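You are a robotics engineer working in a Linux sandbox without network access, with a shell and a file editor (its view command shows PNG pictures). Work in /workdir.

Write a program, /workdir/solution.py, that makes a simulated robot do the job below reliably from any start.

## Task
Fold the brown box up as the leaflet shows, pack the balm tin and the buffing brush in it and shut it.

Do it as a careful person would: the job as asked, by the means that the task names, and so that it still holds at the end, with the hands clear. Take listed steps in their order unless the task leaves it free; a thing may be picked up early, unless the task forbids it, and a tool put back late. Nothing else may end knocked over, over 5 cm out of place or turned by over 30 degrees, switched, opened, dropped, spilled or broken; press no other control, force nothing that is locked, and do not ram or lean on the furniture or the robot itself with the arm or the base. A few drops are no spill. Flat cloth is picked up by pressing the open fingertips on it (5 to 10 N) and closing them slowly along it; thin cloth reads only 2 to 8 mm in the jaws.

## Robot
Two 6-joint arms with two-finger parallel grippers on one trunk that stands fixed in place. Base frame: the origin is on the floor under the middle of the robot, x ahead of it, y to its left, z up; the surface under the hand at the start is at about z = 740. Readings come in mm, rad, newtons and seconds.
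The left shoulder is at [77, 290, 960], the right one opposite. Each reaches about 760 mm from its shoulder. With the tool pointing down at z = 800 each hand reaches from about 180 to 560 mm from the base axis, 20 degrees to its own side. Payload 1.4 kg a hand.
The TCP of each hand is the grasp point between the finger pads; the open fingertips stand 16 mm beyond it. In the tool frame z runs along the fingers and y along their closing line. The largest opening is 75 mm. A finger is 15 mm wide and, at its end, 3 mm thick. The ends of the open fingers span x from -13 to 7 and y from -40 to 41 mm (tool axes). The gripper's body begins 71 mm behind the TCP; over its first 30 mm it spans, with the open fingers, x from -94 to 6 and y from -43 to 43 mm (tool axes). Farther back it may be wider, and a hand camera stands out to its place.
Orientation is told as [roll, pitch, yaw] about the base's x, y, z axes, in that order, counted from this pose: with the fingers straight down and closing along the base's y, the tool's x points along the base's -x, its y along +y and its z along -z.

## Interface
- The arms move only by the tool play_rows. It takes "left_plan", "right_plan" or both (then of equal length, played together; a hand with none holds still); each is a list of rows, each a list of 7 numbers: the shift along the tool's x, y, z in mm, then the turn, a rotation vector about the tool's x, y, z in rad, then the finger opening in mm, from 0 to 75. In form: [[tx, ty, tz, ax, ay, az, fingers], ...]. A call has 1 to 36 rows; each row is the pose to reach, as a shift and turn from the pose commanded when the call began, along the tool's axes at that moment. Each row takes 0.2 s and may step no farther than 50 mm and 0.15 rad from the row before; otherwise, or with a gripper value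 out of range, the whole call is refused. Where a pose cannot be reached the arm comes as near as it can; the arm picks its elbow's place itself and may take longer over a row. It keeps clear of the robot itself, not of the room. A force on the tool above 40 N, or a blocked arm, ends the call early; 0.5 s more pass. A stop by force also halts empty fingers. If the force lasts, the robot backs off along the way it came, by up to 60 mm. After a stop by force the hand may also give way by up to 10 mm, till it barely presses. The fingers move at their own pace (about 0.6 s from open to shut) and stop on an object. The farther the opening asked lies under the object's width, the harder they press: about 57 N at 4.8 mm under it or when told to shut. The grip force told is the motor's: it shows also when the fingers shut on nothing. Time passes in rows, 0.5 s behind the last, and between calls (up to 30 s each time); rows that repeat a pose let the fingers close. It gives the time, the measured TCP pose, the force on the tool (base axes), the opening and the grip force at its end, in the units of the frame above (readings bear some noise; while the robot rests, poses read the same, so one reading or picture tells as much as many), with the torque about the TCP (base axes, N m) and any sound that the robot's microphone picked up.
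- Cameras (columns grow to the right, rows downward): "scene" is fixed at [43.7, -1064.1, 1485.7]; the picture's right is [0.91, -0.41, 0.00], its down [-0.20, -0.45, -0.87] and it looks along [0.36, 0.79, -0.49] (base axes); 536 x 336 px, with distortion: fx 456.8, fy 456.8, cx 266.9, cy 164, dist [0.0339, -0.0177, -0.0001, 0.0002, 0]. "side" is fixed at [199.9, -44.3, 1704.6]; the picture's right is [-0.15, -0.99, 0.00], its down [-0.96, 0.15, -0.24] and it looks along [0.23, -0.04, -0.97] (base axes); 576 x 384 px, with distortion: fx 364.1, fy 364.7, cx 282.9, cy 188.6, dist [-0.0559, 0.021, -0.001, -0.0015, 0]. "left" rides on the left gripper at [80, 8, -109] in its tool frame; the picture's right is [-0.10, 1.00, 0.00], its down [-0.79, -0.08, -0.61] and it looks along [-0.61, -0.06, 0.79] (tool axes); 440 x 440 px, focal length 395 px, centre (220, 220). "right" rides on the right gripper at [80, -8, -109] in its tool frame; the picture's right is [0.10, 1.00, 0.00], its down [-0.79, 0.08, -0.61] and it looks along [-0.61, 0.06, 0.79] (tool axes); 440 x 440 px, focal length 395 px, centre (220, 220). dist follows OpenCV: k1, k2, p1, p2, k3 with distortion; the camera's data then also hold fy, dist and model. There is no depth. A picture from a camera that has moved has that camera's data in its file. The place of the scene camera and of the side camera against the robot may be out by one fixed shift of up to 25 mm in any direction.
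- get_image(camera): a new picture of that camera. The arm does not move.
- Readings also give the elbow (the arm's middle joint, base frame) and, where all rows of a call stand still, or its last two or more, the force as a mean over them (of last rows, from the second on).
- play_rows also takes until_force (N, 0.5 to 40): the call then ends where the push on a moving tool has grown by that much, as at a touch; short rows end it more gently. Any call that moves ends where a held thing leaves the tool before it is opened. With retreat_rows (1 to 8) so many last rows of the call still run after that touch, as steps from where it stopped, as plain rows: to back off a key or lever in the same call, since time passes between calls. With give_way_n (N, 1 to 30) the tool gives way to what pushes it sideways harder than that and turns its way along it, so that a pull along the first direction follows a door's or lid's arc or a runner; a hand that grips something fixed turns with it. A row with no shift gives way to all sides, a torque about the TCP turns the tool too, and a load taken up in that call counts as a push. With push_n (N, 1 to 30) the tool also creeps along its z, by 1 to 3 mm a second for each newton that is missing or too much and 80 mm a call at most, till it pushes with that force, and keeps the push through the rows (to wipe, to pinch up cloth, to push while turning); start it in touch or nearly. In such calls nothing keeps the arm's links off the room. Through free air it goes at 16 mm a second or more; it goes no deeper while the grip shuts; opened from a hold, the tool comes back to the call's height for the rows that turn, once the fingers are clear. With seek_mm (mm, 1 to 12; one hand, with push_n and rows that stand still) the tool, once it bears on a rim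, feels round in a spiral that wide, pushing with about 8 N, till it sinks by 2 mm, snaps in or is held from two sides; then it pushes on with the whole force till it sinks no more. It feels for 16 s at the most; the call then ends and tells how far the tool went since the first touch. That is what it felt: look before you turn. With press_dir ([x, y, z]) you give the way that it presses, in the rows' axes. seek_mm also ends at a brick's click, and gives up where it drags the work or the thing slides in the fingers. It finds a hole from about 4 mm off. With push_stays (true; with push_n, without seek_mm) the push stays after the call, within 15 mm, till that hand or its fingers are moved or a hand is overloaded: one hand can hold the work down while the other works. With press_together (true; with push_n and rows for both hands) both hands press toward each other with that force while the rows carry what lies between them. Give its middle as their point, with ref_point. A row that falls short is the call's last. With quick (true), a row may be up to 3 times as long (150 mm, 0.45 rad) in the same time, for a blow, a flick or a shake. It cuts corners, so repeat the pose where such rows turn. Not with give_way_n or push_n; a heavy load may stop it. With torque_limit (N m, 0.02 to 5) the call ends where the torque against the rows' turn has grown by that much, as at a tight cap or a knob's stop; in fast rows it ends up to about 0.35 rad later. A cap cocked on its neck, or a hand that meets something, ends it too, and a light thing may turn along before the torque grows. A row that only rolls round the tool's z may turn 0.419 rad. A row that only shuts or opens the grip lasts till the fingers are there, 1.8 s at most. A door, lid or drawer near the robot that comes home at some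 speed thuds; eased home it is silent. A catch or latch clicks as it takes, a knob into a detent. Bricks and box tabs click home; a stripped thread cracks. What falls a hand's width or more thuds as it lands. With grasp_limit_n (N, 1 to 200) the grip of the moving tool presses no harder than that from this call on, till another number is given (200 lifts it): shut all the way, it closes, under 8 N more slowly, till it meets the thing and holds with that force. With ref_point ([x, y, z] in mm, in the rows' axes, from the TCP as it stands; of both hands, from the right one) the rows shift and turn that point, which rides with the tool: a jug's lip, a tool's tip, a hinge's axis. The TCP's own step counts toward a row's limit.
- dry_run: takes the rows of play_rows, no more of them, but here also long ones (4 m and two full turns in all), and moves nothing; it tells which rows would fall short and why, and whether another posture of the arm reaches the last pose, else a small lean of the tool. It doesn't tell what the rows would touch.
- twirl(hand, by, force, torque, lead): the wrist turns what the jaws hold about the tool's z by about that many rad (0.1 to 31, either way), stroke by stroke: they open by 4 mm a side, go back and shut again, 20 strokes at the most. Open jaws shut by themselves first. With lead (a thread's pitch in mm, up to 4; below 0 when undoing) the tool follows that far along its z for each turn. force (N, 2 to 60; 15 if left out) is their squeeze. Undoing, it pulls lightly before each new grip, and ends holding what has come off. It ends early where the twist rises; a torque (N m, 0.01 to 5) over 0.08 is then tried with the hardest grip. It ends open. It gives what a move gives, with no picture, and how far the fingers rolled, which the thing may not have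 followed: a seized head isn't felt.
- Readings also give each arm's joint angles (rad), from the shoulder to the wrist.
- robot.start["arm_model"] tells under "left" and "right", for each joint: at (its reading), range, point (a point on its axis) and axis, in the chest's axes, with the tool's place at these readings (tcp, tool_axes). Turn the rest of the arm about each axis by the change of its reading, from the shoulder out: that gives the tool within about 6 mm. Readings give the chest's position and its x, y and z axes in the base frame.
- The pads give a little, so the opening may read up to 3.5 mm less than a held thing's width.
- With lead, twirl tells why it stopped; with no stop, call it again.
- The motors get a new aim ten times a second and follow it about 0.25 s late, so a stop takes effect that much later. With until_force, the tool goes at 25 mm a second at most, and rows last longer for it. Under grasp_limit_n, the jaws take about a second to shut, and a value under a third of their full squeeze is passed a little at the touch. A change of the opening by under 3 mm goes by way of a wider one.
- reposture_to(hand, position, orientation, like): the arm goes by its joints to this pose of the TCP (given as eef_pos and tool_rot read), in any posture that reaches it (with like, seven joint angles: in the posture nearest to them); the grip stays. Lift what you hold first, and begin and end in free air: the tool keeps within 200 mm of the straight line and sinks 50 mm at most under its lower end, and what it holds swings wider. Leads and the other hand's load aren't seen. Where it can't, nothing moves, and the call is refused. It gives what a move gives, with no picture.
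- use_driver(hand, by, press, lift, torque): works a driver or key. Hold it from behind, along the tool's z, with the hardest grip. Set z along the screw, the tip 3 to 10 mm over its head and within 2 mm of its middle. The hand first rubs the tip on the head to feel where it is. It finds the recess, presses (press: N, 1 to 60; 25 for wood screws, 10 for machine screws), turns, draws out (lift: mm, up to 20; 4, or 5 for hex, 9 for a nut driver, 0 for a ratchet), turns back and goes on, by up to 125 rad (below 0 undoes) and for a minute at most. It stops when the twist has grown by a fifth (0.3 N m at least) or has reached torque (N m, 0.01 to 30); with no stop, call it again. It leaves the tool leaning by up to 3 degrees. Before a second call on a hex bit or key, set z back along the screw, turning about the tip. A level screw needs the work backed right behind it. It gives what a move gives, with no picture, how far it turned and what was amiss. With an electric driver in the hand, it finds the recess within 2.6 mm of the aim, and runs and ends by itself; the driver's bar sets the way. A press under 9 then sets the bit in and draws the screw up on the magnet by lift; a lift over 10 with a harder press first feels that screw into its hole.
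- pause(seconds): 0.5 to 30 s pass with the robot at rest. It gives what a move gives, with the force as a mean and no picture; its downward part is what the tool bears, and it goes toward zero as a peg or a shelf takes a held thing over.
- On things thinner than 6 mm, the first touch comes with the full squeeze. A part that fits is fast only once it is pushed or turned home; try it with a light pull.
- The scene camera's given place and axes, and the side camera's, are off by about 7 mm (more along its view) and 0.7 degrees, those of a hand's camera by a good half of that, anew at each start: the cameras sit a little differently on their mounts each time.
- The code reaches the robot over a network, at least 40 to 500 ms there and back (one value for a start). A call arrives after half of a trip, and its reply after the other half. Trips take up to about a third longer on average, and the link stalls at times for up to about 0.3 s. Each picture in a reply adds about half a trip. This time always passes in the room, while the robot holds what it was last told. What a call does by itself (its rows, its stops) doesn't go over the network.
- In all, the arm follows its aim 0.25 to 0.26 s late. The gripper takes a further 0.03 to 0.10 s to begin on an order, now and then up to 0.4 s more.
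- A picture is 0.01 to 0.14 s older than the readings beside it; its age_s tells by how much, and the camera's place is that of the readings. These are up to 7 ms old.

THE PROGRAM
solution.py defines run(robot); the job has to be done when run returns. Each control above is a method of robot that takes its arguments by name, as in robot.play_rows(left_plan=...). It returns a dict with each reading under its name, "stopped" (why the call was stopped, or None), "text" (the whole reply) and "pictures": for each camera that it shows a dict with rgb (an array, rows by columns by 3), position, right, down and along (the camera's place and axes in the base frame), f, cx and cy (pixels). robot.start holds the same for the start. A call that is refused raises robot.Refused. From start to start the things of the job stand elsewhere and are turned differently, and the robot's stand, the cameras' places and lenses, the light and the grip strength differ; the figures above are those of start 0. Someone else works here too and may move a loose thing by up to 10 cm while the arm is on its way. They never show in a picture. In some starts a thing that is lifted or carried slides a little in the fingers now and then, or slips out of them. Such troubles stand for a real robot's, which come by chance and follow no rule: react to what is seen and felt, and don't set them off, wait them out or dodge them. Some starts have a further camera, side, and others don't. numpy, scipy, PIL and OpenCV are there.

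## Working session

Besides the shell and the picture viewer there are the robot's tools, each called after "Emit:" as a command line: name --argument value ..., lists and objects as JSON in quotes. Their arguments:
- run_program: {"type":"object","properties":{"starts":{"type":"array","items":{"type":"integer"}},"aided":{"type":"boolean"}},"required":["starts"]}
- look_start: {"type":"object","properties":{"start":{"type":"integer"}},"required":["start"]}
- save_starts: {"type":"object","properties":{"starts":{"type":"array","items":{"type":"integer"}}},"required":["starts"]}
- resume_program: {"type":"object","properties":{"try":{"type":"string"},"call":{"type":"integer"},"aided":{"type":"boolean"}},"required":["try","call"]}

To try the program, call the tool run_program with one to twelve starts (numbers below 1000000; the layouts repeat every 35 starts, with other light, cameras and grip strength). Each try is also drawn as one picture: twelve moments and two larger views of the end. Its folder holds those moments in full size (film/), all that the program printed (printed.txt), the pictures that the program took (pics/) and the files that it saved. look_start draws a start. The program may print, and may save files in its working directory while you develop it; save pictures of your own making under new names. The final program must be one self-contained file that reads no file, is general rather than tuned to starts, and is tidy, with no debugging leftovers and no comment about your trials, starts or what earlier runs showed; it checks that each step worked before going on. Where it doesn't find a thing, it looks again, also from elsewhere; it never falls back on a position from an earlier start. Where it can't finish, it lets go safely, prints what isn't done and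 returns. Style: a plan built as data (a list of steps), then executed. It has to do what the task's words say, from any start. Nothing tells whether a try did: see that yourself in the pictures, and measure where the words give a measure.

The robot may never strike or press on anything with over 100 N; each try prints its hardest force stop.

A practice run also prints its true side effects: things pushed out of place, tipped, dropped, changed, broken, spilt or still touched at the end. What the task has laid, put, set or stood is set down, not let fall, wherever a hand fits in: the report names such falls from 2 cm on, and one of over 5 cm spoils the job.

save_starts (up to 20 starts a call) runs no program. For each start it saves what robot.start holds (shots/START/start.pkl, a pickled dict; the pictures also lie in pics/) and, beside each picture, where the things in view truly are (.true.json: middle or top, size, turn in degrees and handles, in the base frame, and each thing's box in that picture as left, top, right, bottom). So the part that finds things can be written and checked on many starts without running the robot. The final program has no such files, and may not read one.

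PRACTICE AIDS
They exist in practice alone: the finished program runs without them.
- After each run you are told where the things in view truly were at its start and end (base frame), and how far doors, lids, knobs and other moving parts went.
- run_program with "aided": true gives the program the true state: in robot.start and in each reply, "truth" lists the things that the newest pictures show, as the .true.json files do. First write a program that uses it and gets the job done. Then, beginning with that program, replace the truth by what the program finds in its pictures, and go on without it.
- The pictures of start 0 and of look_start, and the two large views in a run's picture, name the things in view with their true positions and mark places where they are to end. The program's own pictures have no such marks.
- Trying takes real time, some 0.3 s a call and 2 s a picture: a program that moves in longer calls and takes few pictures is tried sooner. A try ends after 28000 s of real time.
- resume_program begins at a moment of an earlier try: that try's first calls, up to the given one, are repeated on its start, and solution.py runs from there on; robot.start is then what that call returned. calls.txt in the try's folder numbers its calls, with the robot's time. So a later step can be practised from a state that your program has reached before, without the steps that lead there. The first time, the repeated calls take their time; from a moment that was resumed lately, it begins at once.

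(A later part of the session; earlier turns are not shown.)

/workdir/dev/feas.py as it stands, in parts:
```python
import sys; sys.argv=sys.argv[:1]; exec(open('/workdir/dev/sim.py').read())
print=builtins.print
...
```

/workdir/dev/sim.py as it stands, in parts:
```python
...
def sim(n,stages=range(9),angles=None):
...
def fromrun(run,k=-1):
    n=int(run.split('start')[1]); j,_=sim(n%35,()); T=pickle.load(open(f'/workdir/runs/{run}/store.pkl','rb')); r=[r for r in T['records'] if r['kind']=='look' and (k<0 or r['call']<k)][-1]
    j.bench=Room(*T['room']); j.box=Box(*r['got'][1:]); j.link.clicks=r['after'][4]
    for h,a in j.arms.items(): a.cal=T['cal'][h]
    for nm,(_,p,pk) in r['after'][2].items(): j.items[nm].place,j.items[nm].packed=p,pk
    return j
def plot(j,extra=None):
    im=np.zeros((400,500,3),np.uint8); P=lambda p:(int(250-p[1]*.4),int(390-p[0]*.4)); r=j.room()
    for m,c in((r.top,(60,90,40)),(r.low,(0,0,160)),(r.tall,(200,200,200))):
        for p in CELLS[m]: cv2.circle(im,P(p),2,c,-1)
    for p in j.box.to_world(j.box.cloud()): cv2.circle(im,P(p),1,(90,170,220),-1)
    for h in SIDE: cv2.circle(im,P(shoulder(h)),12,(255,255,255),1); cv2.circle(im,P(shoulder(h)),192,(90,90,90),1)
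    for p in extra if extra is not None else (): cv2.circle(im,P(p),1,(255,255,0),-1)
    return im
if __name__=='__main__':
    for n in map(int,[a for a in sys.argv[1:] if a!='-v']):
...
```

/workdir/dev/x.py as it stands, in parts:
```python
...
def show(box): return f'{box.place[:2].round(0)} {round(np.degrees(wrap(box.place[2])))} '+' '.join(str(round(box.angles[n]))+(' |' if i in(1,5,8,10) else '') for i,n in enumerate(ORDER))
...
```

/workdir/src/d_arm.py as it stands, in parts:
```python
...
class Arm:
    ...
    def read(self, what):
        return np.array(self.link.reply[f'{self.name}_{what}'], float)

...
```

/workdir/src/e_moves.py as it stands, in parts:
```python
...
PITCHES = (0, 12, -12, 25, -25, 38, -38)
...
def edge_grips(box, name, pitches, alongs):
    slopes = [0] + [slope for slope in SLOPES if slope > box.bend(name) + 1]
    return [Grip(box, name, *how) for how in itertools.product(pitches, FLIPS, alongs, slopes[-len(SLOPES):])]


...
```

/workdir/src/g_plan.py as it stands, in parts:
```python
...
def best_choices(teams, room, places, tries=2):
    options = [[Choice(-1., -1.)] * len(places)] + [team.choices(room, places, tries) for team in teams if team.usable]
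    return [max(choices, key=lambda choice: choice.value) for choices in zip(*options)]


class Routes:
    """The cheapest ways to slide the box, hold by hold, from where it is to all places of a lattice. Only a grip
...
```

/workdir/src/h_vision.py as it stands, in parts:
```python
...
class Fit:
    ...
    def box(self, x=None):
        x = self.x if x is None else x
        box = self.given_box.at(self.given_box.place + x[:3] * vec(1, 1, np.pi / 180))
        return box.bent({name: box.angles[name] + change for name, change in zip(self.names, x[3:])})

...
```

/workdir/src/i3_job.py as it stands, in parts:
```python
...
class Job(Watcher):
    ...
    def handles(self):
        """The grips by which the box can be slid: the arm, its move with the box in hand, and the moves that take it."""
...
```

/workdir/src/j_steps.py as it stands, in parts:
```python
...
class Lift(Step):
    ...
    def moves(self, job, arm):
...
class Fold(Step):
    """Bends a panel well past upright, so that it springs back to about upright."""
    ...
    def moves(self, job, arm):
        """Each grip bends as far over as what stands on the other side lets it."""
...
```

```bash
cd /workdir && cat src/j_steps.py src/k_run.py
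```

```text
# ---------------------------------------------------------------- the steps

LIFTED = 17.        # degrees: from here on a finger fits under a panel
EARS_SPLAY = -13.   # degrees: the blank bends the ears outwards when their side is folded far over
STIFF_REACH = 420.  # nearer to its shoulder an arm is so stiff that fingers jam which shut while they press hard
SETTING_TIME = 8.   # seconds that a crease needs to take its set
BASE_SPOTS = ((0, 0), (50, 35), (-50, 35), (50, -30), (-50, -30), (0, 45))
LID_SPOTS = ((0, 180), (55, 220), (-55, 220))


def holding_moves(job, arm, spots, boxes):
    """Moves that hold the card down on one of the spots, clear of the box in all these shapes."""
    moves = [Move(way, [way, way.moved(HOVER * UP)], tilt * .003, [way.tip])
             for way, tilt in pressing_ways(spots, CARD)]
    return clear_moves(arm.name, moves, np.vstack([job.cloud(box) for box in boxes]), 4.)


class Step:
    """A step tells whether it is done, lists the ways in which the hands can do it, and runs one of them."""

    title, watched = '', ()
    picky = .1      # a choice must be worth this much, or the box is moved first
    tries = 9

    def teams(self, job):
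        """After a failure, chance gets a say in which way is tried next."""
        teams = []
        for arm in job.arms.values():
            moves, *duties = self.moves(job, arm)
            for move in moves + [aid for aids, _ in sum(duties, []) for aid in aids]:
                move.cost += job.dice.uniform(0, .3 * job.failures)
            teams.append(Team(arm, job.other(arm), moves, *duties))
        return teams

    def preparation(self, job):
        """An action that may help where the hands can't do the step as things lie."""
        return None

    def outcomes(self, job):
        """Shapes that the box may have sprung into, far from the one that it is taken to have."""
        return ()


class Lift(Step):
    picky = .3
    tries = 14

    def __init__(self, name, least=LIFTED):
        self.name, self.least = name, least
        self.title, self.watched = f'lift the {name} off the table', tuple(creases(name, 0))

    def done(self, job):
        return job.box.bend(self.name) >= self.least + min(4 * job.misses[self.name], 8)

    def moves(self, job, arm):
        moves = []
        for pitch, flip, along in itertools.product(PITCHES[:5], FLIPS, (0, 20, -20)):
            pinch = Pinch(self.name, pitch, flip, along)
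            start, end = pinch.start(0), pinch.rolled(25, pinch.top)
            keys = [start.moved(35 * UP), start, end.moved(gap=60), end.moved(40 * UP, 75)]
            moves.append(Move(pinch, keys, abs(pitch) * .018 + abs(along) * .002,
                              [start.tip + side * 38 * pinch.out for side in (-1, 1)], against=pinch.out))
        return clear_moves(arm.name, moves, job.cloud(without=[self.name]), 0.),

    def run(self, job, arm, pinch):
        begun_at = max(job.box.bend(self.name), 0.)
        start = pinch.start(begun_at)
        job.approach(arm, start.moved(35 * UP))
        stiff = norm((arm.now().tip - shoulder(arm.name))[:2]) < STIFF_REACH
        arm.land(start.on(job.box), HOLD_FORCE - 5 * stiff)
        plumb = pressing_aim(arm.name, arm.q) @ job.box.axes @ pinch.out > JAM
        arm.grip(0, 2, grasp_limit_n=12, **arm.downward(HOLD_FORCE - max(5 * stiff, 2 * plumb), plumb))
        if stiff:
            arm.grip(0, 5, **arm.downward(HOLD_FORCE - 2 * plumb, plumb))
        c, s = cos_sin(begun_at)
        anchor = arm.gap - pinch.length * c - 1.5 * s
        if anchor < 7:
            raise Trouble(f'the finger missed the edge of the {self.name}')
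        slack = start.tip - pinch.way(anchor, arm.gap, -2.6, 0).tip
        job.follow(arm, [pinch.rolled(anchor, angle, begun_at).moved(slack, force=-10 * UP - 2 * pinch.out)
                         for angle in np.arange(begun_at + 2.5, pinch.top + 1, 2.5)],
                   grasp_limit_n=18 if begun_at < 8 else 12, **arm.downward(HOLD_FORCE + 2 * (not plumb), plumb))
        if arm.gap > pinch.length - 3:
            job.link.wait(SETTING_TIME / 2)
        arm.grip(min(arm.gap + 20, 75.), grasp_limit_n=200)
        arm.rise(40)
        job.box = job.box.bent(creases(self.name, max(22, begun_at + 6)))


class Fold(Step):
    """Bends a panel well past upright, so that it springs back to about upright."""

    def __init__(self, name, top, least):
        self.name, self.top, self.least = name, top, least
        self.ears = [ear for ear, panel in PANELS.items() if panel.parent == name and 'ear' in ear]
        self.title, self.watched = f'fold the {name}', (name, *self.ears)

    def done(self, job):
        return job.box.bend(self.name) >= self.least

    @staticmethod
    def keys(box, grip, top):
        return (grip.open_ways(box)[::2] + [grip.way(box, a) for a in np.linspace(grip.lowest(box), top, 4)[1:]]
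                + [grip.way(box, rest_after(top), 30., 40)])

    def moves(self, job, arm):
        """Each grip bends as far over as what stands on the other side lets it."""
        panel, cloud, moves = PANELS[self.name], job.cloud(without=[self.name]), []
        grips = edge_grips(job.box, self.name, PITCHES, (0, 18, -18))
        for less in (0, 3, 6):
            moves += clear_moves(arm.name, [
                Move((grip, self.top - less), self.keys(job.box, grip, self.top - less), grip.cost + .03 * less,
                     [panel.hinge, panel.hinge - 80 * panel.outward]) for grip in grips], cloud)
            grips = [grip for grip in grips if all(move.how[0] is not grip for move in moves)]
        return moves,

    def run(self, job, arm, how, holding=None):
        grip, top = how
        if holding:
            job.approach_holding(arm, grip.open_ways(job.box)[0], holding)
        else:
            job.approach(arm, grip.open_ways(job.box)[0])
        job.close_in(arm, grip)
        job.bend(arm, grip, top)
        job.link.wait(SETTING_TIME)
        job.bend(arm, grip, rest_after(top))
        job.let_go(arm, grip)
        job.box = job.box.bent({ear: EARS_SPLAY for ear in self.ears if job.box.bend(ear) < 20})
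        if holding:
            job.other(arm).rise(HOVER)


class FoldEar(Fold):
    def moves(self, job, arm):
        moves = []
        for pitch, flip in itertools.product((0, 14, -14), FLIPS):
            grip = EarGrip(job.box, self.name, pitch, flip)
            moves.append(Move((grip, self.top), self.keys(job.box, grip, self.top), abs(pitch) * .015))
        spots = BASE_SPOTS + LID_SPOTS + ((0, 95), (45, -100), (-45, -100))
        return moves, [(holding_moves(job, job.other(arm), spots, [job.box]), slice(None))]


class RollOver(Step):
    """One hand rolls the wall over and keeps it shut; the other holds the base, and then presses the tabs home."""

    title, watched = 'roll the front wall over', ('front wall', 'wall top', 'inner wall')
    picky = -.1
    ROLLED, SPRUNG, LOW = (dict(zip(('front wall', 'wall top', 'inner wall'), angles))
                           for angles in ((89, 85, 95), (52, 40, 68), (30, 15, 30)))

    def done(self, job):
        return job.link.clicks > 0 and job.box.bend('front wall') > LOCKED and job.box.bend('inner wall') > 155

    def outcomes(self, job):
        return (self.ROLLED, self.SPRUNG, self.LOW) if job.link.clicks < 2 else ()

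    def moves(self, job, arm):
        shapes = [job.box, job.box.bent({'front wall': 88, 'wall top': 60, 'inner wall': 40})]
        moves, presses = [], []
        for pitch, flip, along in itertools.product(PITCHES[:5], FLIPS, (0, 25, -25, 50, -50)):
            ways = roll_over_ways(job.box, pitch, flip, along)
            keys = [ways[0].moved(35 * UP), *ways[:-2:2], ways[-1], ways[-1].moved(60 * UP)]
            moves.append(Move(ways, keys, abs(pitch) * .008 + abs(along) * .002, [(0, -95)]))
        for tilt, flip, end, pitch in itertools.product((0, 12, -12), FLIPS, FLIPS, (0, 14, 28, 40)):
            way = on_front_wall(tilt, flip, 70 * end, pitch * end, 0.)
            presses.append(Move(way, [way, way.moved(30 * UP)], abs(tilt) * .01 + pitch * .004))
        return (clear_moves(arm.name, moves, job.cloud(without=['front wall', *FRONT_EARS]), 0.),
                [(holding_moves(job, job.other(arm), BASE_SPOTS, shapes), slice(-1)), (presses, slice(-2, None))])

    def run(self, job, arm, ways, holding, pressing):
        helper = job.other(arm)
        start, goal = (helper.posture(way.on(job.box)) for way in (holding.moved(HOVER * UP), pressing.moved(30 * UP)))
        if not job.free_path(helper, goal, 0., arm.posture(ways[-1].on(job.box)), start=start):
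            raise Trouble('the hands would be in each other\'s way')
        job.approach_holding(arm, ways[0].moved(35 * UP), holding)
        job.follow(arm, [ways[0].moved(10 * UP)], step=10)
        arm.settle()
        arm.track([ways[0].on(job.box)] * 2, 5)
        job.follow(arm, blended(ways[:-7]), step=6)
        arm.track([way.on(job.box) for way in ways[-8:-1]], 6, 8)
        if arm.now().tip[2] > TABLE + 30:
            raise Trouble('the fingers did not get down beside the wall')
        job.follow(arm, blended(ways[-2:]))
        arm.grip(0, 2)
        if arm.gap > 12 or arm.now().tip[2] > TABLE + 21:
            raise Trouble('the inner wall did not go down')
        arm.settle()
        arm.follow([arm.now().moved(gap=0., force=-6 * UP)] * 2, grasp_limit_n=12)
        shift = (arm.now().seen_from(job.box).tip[1] - DOUBLE_WALL) * job.box.axes[:, 1]
        job.box = job.box.bent(self.ROLLED).at(job.box.place + shift)
        helper.rise(HOVER)
        job.travel(helper, pressing.moved(30 * UP).on(job.box))
        ClickTabs.press(job, helper, pressing)
        for gap in (12.5, 0., 16., 0., 12.5):       # to and fro, till the tabs find their slots
            if job.link.clicks < 2:
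                arm.grip(gap, 4, grasp_limit_n=20)
        arm.grip(40, grasp_limit_n=200)
        arm.rise(60)
        helper.rise(50)
        if not job.link.clicks:
            job.box = job.box.bent(self.SPRUNG)


class ClickTabs(Step):
    title, watched = 'press the tabs home', RollOver.watched

    def done(self, job):
        return job.link.clicks >= 2

    def outcomes(self, job):
        return RollOver().outcomes(job)

    def moves(self, job, arm):
        moves = []
        for tilt, flip, along in itertools.product((0, 12, -12, 25, -25), FLIPS, (0, 8, -8)):
            way = on_front_wall(tilt, flip, along)
            moves.append(Move(way, [way.moved(35 * UP), way], abs(tilt) * .012 + abs(along) * .01,
                              [(-60, -70), (60, -70)]))
        return moves,

    def run(self, job, arm, way):
        job.approach(arm, way.moved(35 * UP))
        self.press(job, arm, way)
        arm.rise(50)

    @staticmethod
    def press(job, arm, way):
        arm.land(way.on(job.box), 20)
        if job.link.clicks < 2:
            arm.grip(way.gap, 8, **arm.downward(30))


class RaiseLid(Step):
    """Creases the back wall by lifting the lid at a wing; a finger then fits under the lid."""

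    title, watched = 'raise the lid and the back wall', ('back wall', 'lid')
    TOP = 70.

    def done(self, job):
        return job.box.bend('back wall') >= 22

    def shapes(self, box):
        return [box.bent({'back wall': angle, 'lid': box.bend('lid')})
                for angle in np.linspace(box.bend('back wall'), self.TOP, 13)]

    def moves(self, job, arm):
        shapes, moves = self.shapes(job.box), []
        for name, pitch, flip in itertools.product(WINGS, PITCHES, FLIPS):
            grip = Grip(job.box, name, pitch, flip)
            if clear_moves(arm.name, [Move(grip, grip.open_ways(job.box))], job.cloud(without=[name])):
                keys = grip.open_ways(job.box)[::2] + [grip.way(box) for box in shapes[4::4]]
                moves.append(Move(grip, keys + [grip.way(shapes[7], gap=30., off=40)], 0., [(80, 200), (-80, 200)]))
        return moves, [(holding_moves(job, job.other(arm), BASE_SPOTS, shapes[::6]), slice(None))]

    def run(self, job, arm, grip, holding):
        job.approach_holding(arm, grip.open_ways(job.box)[0], holding)
        job.close_in(arm, grip)
        shapes = self.shapes(job.box)
        job.follow(arm, [grip.way(box) for box in shapes], step=12)
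        job.link.wait(SETTING_TIME)
        rest = [box for box in shapes if box.bend('back wall') >= rest_after(self.TOP) - 4]
        job.follow(arm, [grip.way(box) for box in rest[::-1]], step=12)
        job.box = rest[0]
        job.let_go(arm, grip)
        job.other(arm).rise(HOVER)


class Pack(Step):
    def __init__(self, name):
        self.name, self.title = name, f'pack the {name}'

    def done(self, job):
        return job.items[self.name].packed

    def preparation(self, job):
        """The box makes way for an item that lies against it; an item that lies far off is fetched."""
        item = job.items[self.name]
        apart = cKDTree(job.box.cloud()[:, :2]).query(job.box.to_own(item.to_world(item.outline()))[:, :2])[0].min()
        return apart < 30 and not job.box.holds(item) and job.sliding([[Shut()]], True) or job.fetching(item)

    @staticmethod
    def spots(job, item):
        """Places for the item in the box, with the room that it has there."""
        if item.round:
            places = grid([-36, 36], [-20, -6, 8], np.radians(np.arange(0, 360, 30))).reshape(-1, 3)
        else:
            places = np.array([(x, y, np.radians(yaw + half)) for half in (0, 180) for x, y, yaw in (
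                (44, 5, 90), (-44, 5, 90), (38, 5, 75), (-38, 5, 75), (38, 5, 105), (-38, 5, 105), (0, 36, 0))])
        cloud = job.cloud()
        others = cKDTree(cloud[cloud[:, 2] > 3 * CARD, :2])
        rooms = others.query(on_places(places, np.vstack([item.outline(), item.outline() / 2]))[..., :2])[0].min(1)
        return [(place, room) for place, room in zip(places, rooms) if room > 4.5]

    def moves(self, job, arm):
        item, moves = job.items[self.name], []
        spots = self.spots(job, item)
        for grasp, tilt in grasps(item):
            score = job.picking(arm, item, grasp)[0]
            for place, room in spots if score > 0 else ():
                down = grasp.on(item.at(place)).moved((CARD - TABLE) * UP, item.size[1] + 14)
                moves.append(Move((grasp, place), [down.moved(CARRY_HEIGHT * UP), down],
                                  tilt * .005 + max(15 - room, 0) * .02, limit=score))
        return clear_moves(arm.name, moves, job.cloud(), 3.),

    def run(self, job, arm, how):
        item, (grasp, spot) = job.items[self.name], how
        job.pick_up(arm, item, grasp)
        job.carry_to(job.box.place_of(spot))
        job.glance_at_box(arm)
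        job.set_down(job.box.place_of(spot), CARD)
        item.packed = True


class Shut(Step):
    """One hand holds the front wall down while the other brings the lid over; it then tucks the flap in."""

    title, watched = 'shut the lid', ('back wall', 'lid', 'flap')
    HELD, SHUT = {'back wall': 90, 'lid': LID_HELD}, {'back wall': 88, 'lid': 93, 'flap': 87}

    def done(self, job):
        lid = job.box.bend('back wall') + job.box.bend('lid')
        return lid > 175 and job.box.bend('flap') > 70

    def outcomes(self, job):
        return [{'back wall': back, 'lid': lid, 'flap': 75} for back in (45, 65, 85) for lid in (20, 42, 64, 84)]

    def moves(self, job, arm):
        moves = []
        for pitch, flip, along, tilt in itertools.product(PITCHES[:5], FLIPS, (0, 25, -25), (32, 42)):
            ways = lid_raising_ways(job.box, across_box(pitch, flip, -tilt), along)
            moves.append(Move(ways, [ways[0].moved(50 * UP), ways[1], ways[3], ways[6], ways[-1]],
                              abs(pitch) * .008 + abs(along) * .004 + (tilt - 32) * .01, [(80, 180), (-80, 180)]))
        holds, tucks = [], []
        for tilt, (pitch, gap) in itertools.product((30, 40), ((0, 75.), (14, 0.), (-14, 0.), (28, 0.), (-28, 0.))):
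            way = on_front_wall(tilt, 1, 0, pitch, gap)
            holds.append(Move(way, [way, way.back(HOVER)], bool(pitch) * .1 + abs(pitch) * .005))
        for pitch, flip, along in itertools.product(PITCHES[:5], FLIPS, (0, 15, -15)):
            ways = tucking_ways(job.box, pitch, flip, along)
            tucks.append(Move(ways, [ways[0], ways[2], ways[5], ways[-1]], abs(pitch) * .008 + abs(along) * .004))
        return (clear_moves(arm.name, moves, job.cloud(without=['back wall'])),
                [(holds, slice(None)), (tucks, slice(-1, None))])

    def run(self, job, arm, ways, holding, tuck):
        helper = job.other(arm)
        job.bring_both(arm, ways[0].moved(50 * UP), holding.back(HOVER))
        job.glance(helper)
        helper.land(holding.on(job.box), 14)
        job.follow(arm, ways[:1], step=12)
        arm.settle()
        job.follow(arm, blended(ways), step=8)
        arm.track([ways[-1].on(job.box)] * 2, 4)
        job.box = job.box.bent(self.HELD)
        blocked = arm.now().seen_from(job.box).tip[1] > ways[-1].tip[1] + 7
        helper.unload()
        job.follow(helper, [holding.moved(12 * UP), holding.back(HOVER).moved(-20 * EY)], step=10)
        helper.settle()
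        if not blocked and any(self.tuck_in(job, helper, tuck) for _ in range(3)):
            job.link.wait(3 * SETTING_TIME)
            job.box = job.box.bent(self.SHUT)
        arm.unload()
        job.follow(arm, [ways[-1].moved(15 * EY), ways[-1].moved(vec(0, 30, 70))], step=10)
        arm.settle()
        if job.box.bend('lid') == LID_HELD:
            raise Trouble('a wing does not go in' if blocked else 'the flap does not go in')

    @staticmethod
    def tuck_in(job, arm, ways):
        """Tells whether the lid has come down on the walls; if so, the hand stays on it."""
        job.approach(arm, ways[0])
        job.follow(arm, ways[1:2], step=10)
        arm.settle()
        arm.track([way.on(job.box) for way in ways[1:-2]], 5, 14)
        job.follow(arm, blended(ways[-3:]), step=4)
        arm.grip(ways[-1].gap, 10, **arm.downward(10))
        if arm.now().tip[2] < TABLE + ways[-1].tip[2] + 6:
            return True
        arm.rise(110)
        return False


# The leaflet's order. Each stage holds chains of steps; the chains of one stage may be done in any order.
PLAN = [
    ('the sides are folded up', [[Lift(name), Fold(name, 150, 80)] for name in SIDES]),
    ('the ears are folded in',
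     [[FoldEar(f'{side} front ear', 148, 72)] for side in ('right', 'left')]
     + [[FoldEar(f'{side} back ear', 160, 84)] for side in ('right', 'left')]),
    ('the front wall is rolled over', [[Lift('inner wall', 14), RollOver(), ClickTabs()]]),
    ('the lid\'s wings are folded up', [[Lift(name), Fold(name, 156, 84)] for name in WINGS]),
    ('the lid\'s flap is folded up', [[Lift('flap'), Fold('flap', 115, 58), RaiseLid()]]),
    ('the tin and the brush are packed', [[Pack('tin'), Pack('brush')]]),
    ('the lid is shut', [[Shut()]])]




def run(robot):
    job, stages = Job(robot), list(PLAN)
    try:
        job.survey()
        while stages:
            job.complete(stages[0][1])
            print(f'Done: {stages.pop(0)[0]}.')
    except Trouble as trouble:
        print(f'Giving up, as {trouble}. Not done: {"; ".join(title for title, _ in stages)}.')
    job.withdraw()
```

```bash
cd /workdir && grep -n "def item_pixels" src/h_vision.py && sed -n '/^def item_pixels/,/^def find_fingers/p' src/h_vision.py | head -120; sed -n '/^class Item/,$p' src/c_box.py; tail -25 runs/091_start88/log.txt | cut -c1-200
```

```text
334:def item_pixels(view, item, box, scale):
def item_pixels(view, item, box, scale):
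    """Which pixels have the item's colour, and which show something else. Card that stands higher than the item
    says nothing, nor does grey, unless the item may have its underside up."""
    folds = box.folds()
    panels = [points @ folds[name][0].T + folds[name][1] for name, points in PANEL_POINTS.items()]
    high = view.drawn(box.to_world(points[points[:, 2] > 20]) for points in panels if points[:, 2].max() > 25)
    card, high = (cv2.dilate(mask, np.ones((5, 5))) > 0 for mask in (view.drawn(panel_corners(box)), high))
    underside = item.tumbled & view.grey & (cv2.erode(view.seen, np.ones((2 * int(14 * scale) + 1,) * 2)) > 0)
    if item.round:
        own = cv2.morphologyEx(np.uint8(view.red), cv2.MORPH_CLOSE, np.ones((2 * int(5 * scale) + 1,) * 2)) > 0
        own, other = own | underside, view.green | view.tan & ~high
    else:
        on_card = view.tan & card
        redder = view.redness - (np.median(view.redness[on_card]) if on_card.sum() > 500 else np.inf)
        own = view.tan & ~card | on_card & (redder > .07) | underside
        other = view.green | view.red | on_card & ~high & (redder < .03)
    return own, other & ~own


def find_item(views, item, box, room, near=None, within=190.):
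    """The place where the item's coloured part fits the pictures best, and how well from 0 to 1."""
    size = 2.5
    low, high = (vec(170, -700), vec(830, 700)) if near is None else (near[:2] - within - 70, near[:2] + within + 70)
    cells = grid(*(np.arange(a, b, size) for a, b in zip(low, high)))
    votes, weights, depths = 0, 0, (2, 22 if item.tumbled else 10)
    for view in views:
        scale = view.scale(vec(*(low + high) / 2, TABLE)).clip(.2, 1.5)
        own, other = (np.array([from_above([view], [pixels * view.seen], cells, item.size[2] - depth)[0]
                                for depth in depths]) for pixels in item_pixels(view, item, box, scale))
        votes += scale * (own.min(0) - other.max(0))
        weights += scale * (own.min(0) + other.max(0))
    match = np.float32(votes / np.maximum(weights, .2))
    allowed = (room.on_top(cells) > 0) & (look_up(room.from_low if item.tumbled else room.from_tall, cells) > 0)
    if near is not None:
        allowed &= norm(cells - near[:2]) < within
    offsets = grid(*[np.arange(-28, 29) * size] * 2)
    best = -1., None
    for yaw in [0.] if item.round else np.radians(np.arange(0, 180, 3)):
        outline = item.outline() @ about(2, yaw).T
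        body, ring = inside(outline, offsets), inside(outline, offsets, 14) & ~inside(outline, offsets)
        template = cv2.GaussianBlur(np.float32(body / body.sum() - ring / ring.sum()), (0, 0), 1.2)
        scores = np.where(allowed, cv2.filter2D(match, -1, template, borderType=cv2.BORDER_CONSTANT), -1)
        scores /= 2 * template[body].sum()
        if scores.max() > best[0]:
            best = scores.max(), vec(*cells.reshape(-1, 2)[np.argmax(scores)], yaw)
    return best[1], best[0]


def bare_bench(views, item):
    """Whether a view shows only the bench's green where the item was."""
    middle = item.to_world(item.outline() / 2 + item.size[2] * .7 * UP)
    return any(view.at(view.green * view.seen, view.project(middle)).mean() > .8 for view in views)


# ---------------------------------------------------------------- calibrating the arms on the flat blank

FINGER_CORNERS = np.array([[6.5, -39, 15.5], [6.5, 39, 15.5]])    # of the open fingers, on the camera's side
POSE_NOISE = np.diag([.6] * 3 + [2.] * 3) ** 2                    # what no calibration explains, in mm and mrad


def find_finger_corner(view, pixel):
    """The end of the dark finger that points up to near this pixel, if it stands out against its background."""
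    left, top = np.int32(pixel) - 20
    window = cv2.resize(view.brightness[top:top + 46, left:left + 40], None, fx=4, fy=4)
    light, dark = np.median(window[:16]), np.percentile(window[-24:], 8)
    finger = ndimage.label(window < (light + dark) / 2)[0]
    finger = finger == np.argmax(np.bincount(finger[-1], minlength=2)[1:]) + 1
    widths = np.r_[finger.sum(1), [0] * 40]
    end = np.argmax(widths >= 8)
    if light - dark < 45 or end < 8 or not 14 < widths[end + 10] < 48 or not 24 < widths[end + 36] < 84:
        return np.full(2, np.nan)
    return vec(left + (np.flatnonzero(finger[end + 8]).mean() + .5) / 4 - .5, top + end / 4 - .5)


class Sighting:
    """Where a hand's camera was, if the blank lies as given, and the weights of that shift and turn."""

    def __init__(self, view, box, reaches):
        fit = Fit([view], box, [1e-3] * 3, {}, [(15, 40)]).run(reaches)
        self.view, self.box = fit.view(0), box
        spread = np.linalg.inv(fit.information + np.diag(fit.spreads ** -2.))[3:9, 3:9] + POSE_NOISE
        self.weights = np.linalg.cholesky(np.linalg.inv(spread)).T

    def errors(self, box, position, axes):
        """Of a camera pose, with the blank at another place."""
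        position, axes = self.box.to_world(box.to_own(position)), self.box.axes @ box.axes.T @ axes
        return self.weights @ np.r_[position - self.view.position, 1000 * turn_vector(axes @ self.view.axes.T)]


def find_fingers(arm, views):
class Item(Placed):
    """A thing to pack: a block, or a disc if it is as wide as long."""

    def __init__(self, name, size):
        self.name, self.size = name, vec(*size)
        self.round = size[0] == size[1]
        self.packed, self.tumbled, self.lost_at = False, False, None

    def lose(self, point):
        self.place, self.lost_at = None, point[:2]

    def held_by(self, gap):
        return min(self.size) - 5 < gap < self.size[1] + 6

    def outline(self, count=24):
        c, s = cos_sin(np.arange(count) * 360 / count)
        power = 1 if self.round else .25
        return np.c_[np.sign(c) * abs(c) ** power, np.sign(s) * abs(s) ** power, 0 * c] * self.size / 2

    def cloud(self):
        rim = self.outline()
        return np.vstack([rim * shrink + height * self.size[2] * UP
                          for shrink, height in ((1, 0), (1, .5), (1, 1), (.5, 1))])
set the tin right [262.  -5.] to [ 590. -450.]
 #31 c350 [ 364. -346.] 3 84 86 | 80 93 88 94 | 0 4 18 | 0 0 | 0 0 0   ! lfe+6 iw-6
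slide right left side to [389. -21.] -7 goal [389. -21.] -7 cost 843 of 814
 #33 c363 [391. -15.] -6 83 84 | 80 93 88 94 | 0 5 18 | 0 0 | 0 0 0   !d[-1  2]-1 lfe+6 iw-6
roll front wall over R 0.9/0.5
   glance #34 d[-2 -1]-0
 #35 c405 [391. -17.] -6 88 84 | 82 93 88 94 | 88 85 95 | 1 0 | 0 0 0 ck2  !d[-2  2]-1 ls-5 rfe-8
slide right left side to [ 416. -217.] 24 goal [ 416. -217.] 24 cost 739 of 1480
 #37 c418 [ 430. -210.] 23 90 87 | 82 93 88 94 | 88 85 95 | 0 0 | 1 0 0 ck2  ! rfe-7
lift left wing L 0.9/0.9
 #39 c437 [ 429. -213.] 23 91 87 | 83 93 88 94 | 88 85 95 | 0 0 | 1 22 0 ck2  
lift right wing R 0.9/0.8
 #41 c454 [ 431. -216.] 22 91 87 | 83 93 88 94 | 89 85 95 | 0 0 | 24 21 0 ck2  ! rfe-7
slide right left side to [ 406. -141.] 32 goal [ 406. -141.] 32 cost 593 of 1074
 #43 c467 [ 406. -138.] 33 91 87 | 83 93 88 94 | 89 85 95 | 0 1 | 24 20 1 ck2  !d[0 3]+0 rfe-6
fold right wing L 0.9/0.5
 #45 c483 [ 416. -141.] 33 89 87 | 83 93 88 94 | 89 85 95 | 0 1 | 91 20 1 ck2  ! rfe-6
set the tin right [ 588. -450.] to [ 260. -540.]
 #46 c501 [ 413. -141.] 33 90 88 | 83 93 88 94 | 90 85 95 | 0 1 | 91 19 1 ck2  ! lw-5
set the brush right [ 560. -538.] to [ 710. -540.]
 #47 c519 [ 412. -140.] 33 90 88 | 84 93 88 94 | 89 85 95 | 0 0 | 91 19 1 ck2  ! rfe-6 lw-5
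slide right right side to [ 437. -190.] 123 goal [ 437. -190.] 123 cost 816 of 1299
 #49 c532 [ 436. -191.] 122 88 88 | 84 93 88 94 | 88 85 95 | 0 0 | 91 20 1 ck2  
Trouble('there is no place on the table from which to fold the left wing') [('run', 2872), ('main', 2904), ('complete', 2329)] []
end t 1288.7 cpu 213
```

```bash
cd /workdir && export OMP_NUM_THREADS=1 OPENBLAS_NUM_THREADS=1 && cat > /tmp/a1.py <<'E'
import sys; sys.argv=['x']
exec(open('/workdir/dev/sim.py').read().split("if __name__")[0])
import builtins; P=builtins.print
j=fromrun('091_start88')
P(show(j.box), j.box.angles)
st=Fold('left wing',156,84)
for arm in j.arms.values():
    m,=st.moves(j,arm); P(arm.name,len(m),[(round(x.how[0].pitch) if hasattr(x.how[0],'pitch') else 0,x.how[1]) for x in m][:30])
    grips=edge_grips(j.box,'left wing',PITCHES,(0,18,-18)); P(len(grips))
room=j.room()
H=list(j.handles()); P(len(H))
routes=Routes(room,j.box,H); P(np.isfinite(routes.costs).sum(), len(routes.costs))
teams=st.teams(j)
spots=np.flatnonzero(np.isfinite(routes.costs))
ch=best_choices(teams,room,routes.places[spots[::5]])
sc=np.array([c.score for c in ch]); P(np.sort(sc)[::-1][:20])
P(best_choices(teams,room,j.box.place[None],8)[0].score)
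cv2.imwrite('/tmp/p.png',cv2.resize(plot(j,routes.places[spots]),None,fx=1.6,fy=1.6))
E
python3 /tmp/a1.py; cat src/g_plan.py | sed -n 1,110p
```

```text
[ 436. -191.] 122 88 88 | 84 93 88 94 | 88 85 95 | 0 0 | 91 20 1 {'base': 0.0, 'front wall': np.float64(88.03607704937583), 'wall top': np.float64(85.03193166322326), 'inner wall': np.float64(95.0), 'back wall': np.float64(0.0), 'lid': np.float64(0.269640604665068), 'flap': np.float64(1.3420154043655121), 'right side': np.float64(88.1116110967373), 'right front ear': np.float64(83.65946472807673), 'right back ear': np.float64(88.12416810271648), 'right wing': np.float64(91.42079441318333), 'right tab': 0.0, 'left side': np.float64(88.25449169541831), 'left front ear': np.float64(92.62209723315824), 'left back ear': np.float64(94.13067571144725), 'left wing': np.float64(19.908755213240745), 'left tab': 0.0}
left 89 [(0, 156), (0, 156), (0, 156), (0, 156), (0, 156), (0, 156), (0, 156), (0, 156), (0, 156), (0, 156), (0, 156), (0, 156), (0, 156), (0, 156), (0, 156), (0, 156), (0, 156), (0, 156), (0, 156), (0, 156), (0, 156), (0, 156), (0, 156), (0, 156), (0, 156), (0, 156), (0, 156), (0, 156), (0, 156), (0, 156)]
126
right 90 [(0, 156), (0, 156), (0, 156), (0, 156), (0, 156), (0, 156), (0, 156), (0, 156), (0, 156), (0, 156), (0, 156), (0, 156), (0, 156), (0, 156), (0, 156), (0, 156), (0, 156), (0, 156), (0, 156), (0, 156), (0, 156), (0, 156), (0, 156), (0, 156), (0, 156), (0, 156), (0, 156), (0, 156), (0, 156), (0, 156)]
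126
36
1272 1272
[ 0.92  0.1  -1.   -1.   -1.   -1.   -1.   -1.   -1.   -1.   -1.   -1.   -1.   -1.   -1.   -1.   -1.   -1.   -1.   -1.  ]
-1.0
# ---------------------------------------------------------------- choosing hands, postures and the box's place

ENOUGH = .2     # of scores: 0 is at some limit, 1 is well clear of all
JAM = .3        # so much of the arm's give may lie against dragging fingers
HOVER = 50.     # from this height a hand comes down to hold the card


class Move:
    """One way for a hand to do its part: key waypoints, the points that need table under them, and details.
    Fingers that drag against a direction while they press down jam if the arm gives that way."""

    def __init__(self, how, keys, cost=0., feet=((0, 0),), limit=1., against=0 * UP):
        self.how, self.keys, self.cost, self.limit, self.against = how, keys, cost, limit, against
        self.feet = np.array([vec(*foot[:2], 0) for foot in feet])


def clear_moves(hand, moves, cloud, margin=2.):
    """The moves whose hand keeps off the table and off the points, the fingers' ends aside."""
    tree = cKDTree(np.vstack([cloud[cloud[:, 2] > 2 * CARD], -999 * UP]))
    kept = []
    for move in moves:
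        centres, radii = (np.array(part) for part in zip(*(key.balls(hand) for key in move.keys)))
        if ((centres[..., 2] - radii)[:, :-2].min() > margin
                and (tree.query(centres, distance_upper_bound=60)[0] - radii).min() > margin):
            kept.append(move)
    return kept


class Moves:
    """A hand's moves for one purpose, rated together for many places of the thing they belong to."""

    def __init__(self, arm, moves):
        self.arm, self.hand, self.moves = arm, arm.name, moves
        self.tips = np.array([[key.tip for key in move.keys] for move in moves])
        self.axes = np.array([[key.axes for key in move.keys] for move in moves])
        self.feet = np.array([move.feet for move in moves])
        self.costs, self.limits = np.array([(move.cost, move.limit) for move in moves]).T
        self.against = np.array([move.against for move in moves])
        self.gap = max(key.gap for key in moves[0].keys)

    def balls(self):
        balls = tool_balls(self.hand, self.gap)
        return self.tips[:, :, None] + (balls[:, :3] - TIP) @ np.swapaxes(self.axes, -1, -2), balls[:, 3]

    def rate(self, room, places):
        """Scores [place, move] and postures [place, move, key, 6]."""
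        tips, axes = on_places(places, self.tips), about(2, places[:, 2, None, None]) @ self.axes
        readings = rough_readings(self.hand, self.arm.cal, tips, axes)
        scores = np.minimum.reduce([(joint_room(readings).min(-1) - .01) / .24,
                                    np.nan_to_num(readings[..., 2].min(-1) - Q_LOW[2] - .1) / .55,
                                    room.on_top(on_places(places, self.feet)).min(-1) / 25,
                                    np.broadcast_to(self.limits, tips.shape[:2])])
        reached = scores > 0
        q = np.full(readings.shape, np.nan)
        if reached.any():
            q[reached] = solve_tip(self.hand, tips[reached], axes[reached])
            q = np.where(np.isnan(q), readings, q)
            centres, radii, points = arm_balls(self.hand, q[reached], self.gap)
            wrist = (centres[..., :ARM_BALLS, 2] - radii[:ARM_BALLS]).min(-1) - TABLE - 20
            clearance = np.minimum.reduce([body_room(centres, radii, points) + 6, wrist,
                                           room.clearance(centres, radii) - 2])
            against = (self.against @ about(2, -places[:, 2]))[reached]
            jam = (pressing_aim(self.hand, q[reached][:, 0]) * against).sum(-1)
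            scores[reached] = np.minimum.reduce([scores[reached], clearance.min(-1) / 25,
                                                 np.interp(jam, (JAM / 2, 2 * JAM), (1, .35))])
        return scores, q


class Choice:
    def __init__(self, score, value, arm=None, move=None, aids=()):
        self.score, self.value, self.arm, self.move, self.aids = score, value, arm, move, aids


class Team:
    """The moves of the working hand and, for each duty of the other, its moves and the keys during which it lasts."""

    def __init__(self, arm, helper, moves, duties=()):
        self.usable = bool(moves) and all(aids for aids, _ in duties)
        if not self.usable:
            return
        self.work = Moves(arm, moves)
        self.duties = []
        centres, radii = self.work.balls()
        for aids, during in duties:
            aid = Moves(helper, aids)
            aid_centres, aid_radii = aid.balls()
            apart = [np.minimum(mutual_room(aid_centres[:, 0], aid_radii, own.reshape(-1, 3), np.tile(radii, len(own))),
                                mutual_room(aid_centres[:, -1, None], aid_radii, own[[0, -1]], radii).min(1))
                     for own in centres[:, during]]
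            self.duties.append((aid, during, self.apart_score(np.array(apart))))

    @staticmethod
    def apart_score(clearance):
        return np.minimum((clearance - 4) / 24, 1)

    def choices(self, room, places, tries):
        """The best choice for each place."""
        scores, q = self.work.rate(room, places)
        best = [Choice(-1., -1.)] * len(places)
        hopeful = np.flatnonzero(scores.max(1) > 0)
        if not len(hopeful):
            return best
        rated = [aid.rate(room, places[hopeful]) for aid, _, _ in self.duties]
        for row, place in enumerate(hopeful):
            pairs = [np.minimum(apart, aid_scores[row]) for (_, _, apart), (aid_scores, _) in zip(self.duties, rated)]
            values = np.minimum.reduce([scores[place]] + [pair.max(1) for pair in pairs]) - self.work.costs
            for move in np.argsort(-values)[:tries]:
                if values[move] <= max(best[place].value, -.3):
                    break
                score, cost, aids = scores[place, move], self.work.costs[move], []
```

View /tmp/p.png

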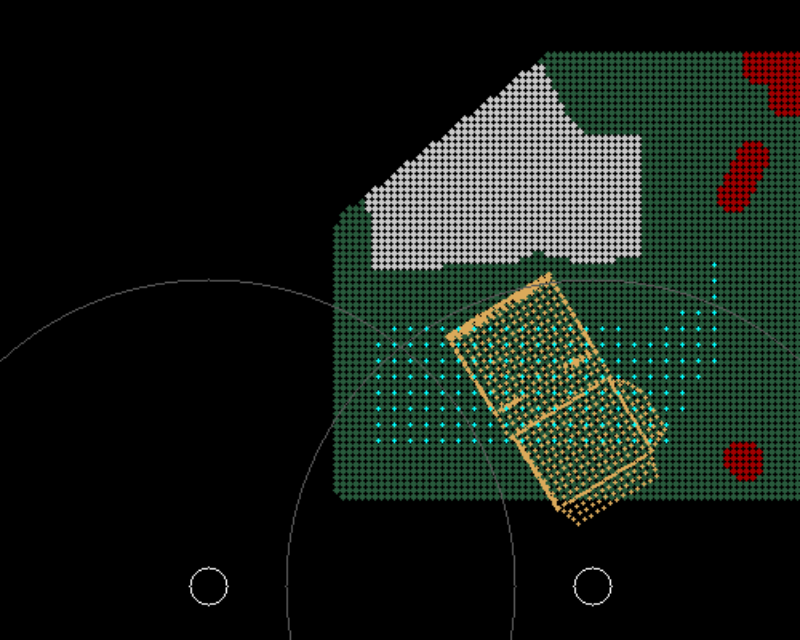

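```bash
cd /workdir && sed -n 110,200p src/g_plan.py; cat src/f_room.py
```

```text
                score, cost, aids = scores[place, move], self.work.costs[move], []
                for (aid, during, _), pair, (_, aid_q) in zip(self.duties, pairs, rated):
                    few = np.argsort(aid.costs - pair[move])[:3 * tries]
                    own = arm_balls(self.work.hand, q[place, move, during], self.work.gap)
                    others = arm_balls(aid.hand, aid_q[row, few][:, [0, -1], None], aid.gap)
                    apart = np.nan_to_num(mutual_room(*own[:2], *others[:2]), nan=-99)
                    apart = np.minimum(apart[:, 0].min(1), apart[:, 1, [0, -1]].min(1))
                    both = np.minimum(pair[move, few], self.apart_score(apart))
                    pick = np.argmax(both - aid.costs[few])
                    score, cost = min(score, both[pick]), cost + aid.costs[few[pick]]
                    aids.append(aid.moves[few[pick]])
                if score > 0 and score - cost > best[place].value:
                    best[place] = Choice(score, score - cost, self.work.arm, self.work.moves[move], aids)
        return best


def best_choices(teams, room, places, tries=2):
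    options = [[Choice(-1., -1.)] * len(places)] + [team.choices(room, places, tries) for team in teams if team.usable]
    return [max(choices, key=lambda choice: choice.value) for choices in zip(*options)]


class Routes:
    """The cheapest ways to slide the box, hold by hold, from where it is to all places of a lattice. Only a grip
    can turn it; fingers that press on it cannot."""

    STRIDE, TURNS, REGRIP = 25., 36, 500.

    def __init__(self, room, box, handles):
        self.room, self.box = room, box
        x, y, yaw = box.place
        xs, ys = x + self.STRIDE * np.arange(-20, 21), y + self.STRIDE * np.arange(-36, 37)
        xs, ys = xs[(xs > min(200, x - 1)) & (xs < max(700, x + 1))], ys[abs(ys) < max(500, abs(y) + 1)]
        lattice = grid(xs, ys, yaw + 2 * np.pi * np.arange(self.TURNS) / self.TURNS)
        places = lattice.reshape(-1, 3)
        fit = np.concatenate([room.fit(box, part) for part in np.array_split(places, 20)])
        start = np.argmin(norm(places - box.place))
        self.least_fit = min(fit[start] - 3, 0)
        free = fit >= self.least_fit
        self.places, self.fit = places[free], fit[free]
        index = np.where(free, np.cumsum(free) - 1, -1)
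        self.start, count = index[start], len(self.places)
        index = index.reshape(lattice.shape[:3])
        index = np.pad(index, ((1, 1), (1, 1), (0, 0)), constant_values=-1)
        shifts = list(itertools.product((1, 0, -1), repeat=3))[:13]
        a, b = np.tile(index.ravel(), 13), np.concatenate([np.roll(index, shift, (0, 1, 2)).ravel() for shift in shifts])
        a, b, length = (part[(a >= 0) & (b >= 0)] for part in (a, b, np.repeat(norm(shifts), index.size)))
        straight = self.places[a, 2] == self.places[b, 2]
        length *= self.STRIDE * (1 + np.maximum(15 - self.fit[b], 0) / 8)
        a, b, length, straight = np.r_[a, b], np.r_[b, a], np.r_[length, length], np.r_[straight, straight]
        self.layers, edges = [None], [(a[:0], a[:0], length[:0])]
        for arm, move, takes in handles:
            scores = Moves(arm, [move]).rate(room, self.places)[0][:, 0]
            layer = count * len(self.layers)
            both = (scores[a] > ENOUGH) & (scores[b] > ENOUGH) & (straight | isinstance(move.how, Grip))
            edges.append((layer + a[both], layer + b[both], (length * (2 - scores[b]))[both]))
            ends = np.flatnonzero(scores > .5)
            spots = np.flatnonzero(scores > np.where(np.arange(count) == self.start, ENOUGH, .5))
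            taking = Moves(arm, takes)
            scores = taking.rate(room, self.places[spots])[0]
            costs = np.where(scores > np.where(spots == self.start, ENOUGH, .5)[:, None], taking.costs, np.inf)
            here = takes[np.argmin(costs[spots == self.start].sum(0))]
            self.layers.append((arm, move, here.how))
            spots, costs = (part[np.isfinite(costs.min(1))] for part in (spots, costs.min(1)))
            edges.append((spots, layer + spots, self.REGRIP * (.5 + costs)))
            edges.append((layer + ends, ends, np.full(len(ends), self.REGRIP / 2)))
        tails, heads, weights = (np.concatenate(part) for part in zip(*edges))
        graph = csr_matrix((weights, (tails, heads)), (count * len(self.layers),) * 2)
        costs, self.previous = dijkstra(graph, True, self.start, return_predecessors=True)
        self.costs = costs[:count]

    def first_leg(self, goal):
        """The arm, its hold and the places of the first leg on the way to the goal."""
        nodes = [goal]
        while nodes[0] != self.start:
            nodes.insert(0, self.previous[nodes[0]])
        layers, spots = np.divmod(nodes[1:], len(self.places))
        arm, move, hold = self.layers[layers[0]]
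        places = self.places[spots[:np.argmax(layers == 0)]]
        places[:, 2] = self.box.place[2] + np.unwrap(places[:, 2] - self.box.place[2])
        return arm, hold, self.straightened(Moves(arm, [move]), places)

    def straightened(self, moves, places):
        for last in range(len(places) - 1, 0, -1):
            line = np.linspace(places[0], places[last], 2 * last + 1)
            if last == 1 or (self.room.fit(self.box, line).min() >= min(self.room.fit(self.box, places).min(), 10)
                             and moves.rate(self.room, line)[0].min() > 2 * ENOUGH):
                return np.vstack([line[:-1], self.straightened(moves, places[last:])])
        return places


# ---------------------------------------------------------------- the room

CELL = 10.
CELLS = grid(np.arange(0, 1100, CELL), np.arange(-1000, 900, CELL))
LOW_THINGS, TALL_THINGS = 35., 330.


def distance_map(mask):
    """Distance in mm from the marked cells; below zero within them."""
    if not mask.any():
        return np.full(mask.shape, 1000.)
    return np.where(mask, .5 - ndimage.distance_transform_edt(mask), ndimage.distance_transform_edt(~mask) - .5) * CELL


def look_up(table, points):
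    index = np.moveaxis((points[..., :2] - CELLS[0, 0]) / CELL, -1, 0)
    return ndimage.map_coordinates(table, index, order=1, mode='nearest')


class Room:
    """Where the table's top is, and what stands on it."""

    def __init__(self, top, low, tall):
        self.top, self.low, self.tall = top, low, tall
        self.from_top, self.from_low, self.from_tall = map(distance_map, (top, low, tall))

    def with_items(self, items):
        low = self.low.copy()
        for item in items:
            own = item.to_own(np.dstack([CELLS, 0 * CELLS[..., 0]]))
            low |= inside(item.outline(), own, CELL / 2)
        return Room(self.top, low, self.tall)

    def on_top(self, points):
        """How far within the table's edges."""
        return -look_up(self.from_top, points)

    def clearance(self, centres, radii):
        """Of balls. The tall things are leaflets, which lean back by 30 degrees and about face the robot."""
        height, rooms = centres[..., 2] - TABLE, []
        from_leaflets = .87 * look_up(self.from_tall, centres - .57 * height[..., None] * EX) - .12 * height
        for aside, above in (look_up(self.from_low, centres), height - LOW_THINGS), (from_leaflets, height - TALL_THINGS):
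            rooms.append(np.hypot(np.maximum(aside, 0), np.maximum(above, 0)) + np.minimum(np.maximum(aside, above), 0))
        return (np.minimum(*rooms) - radii).min(-1)

    def fit(self, box, places):
        """By how many mm the box at these places keeps on the table and off other things."""
        cloud = box.cloud()
        cloud = cloud[np.argsort(-cloud[:, 2])]
        cloud = cloud[np.unique(np.round(cloud[:, :2] / 24), axis=0, return_index=True)[1]]
        fit = self.on_top(on_places(places, grid([-65, 65], [-45, 45, 95], [0.]))).min((1, 2, 3))
        near = fit > -40
        points = on_places(places[near], cloud)
        front = np.where(cloud[:, 2] > 15, SLAB_FRONT + 12, 115.)
        fit[near] = np.minimum.reduce([fit[near], look_up(self.from_low, points).min(-1) - 18,
                                       look_up(self.from_tall, points).min(-1) - 26, (points[..., 0] - front).min(-1)])
        return fit
```

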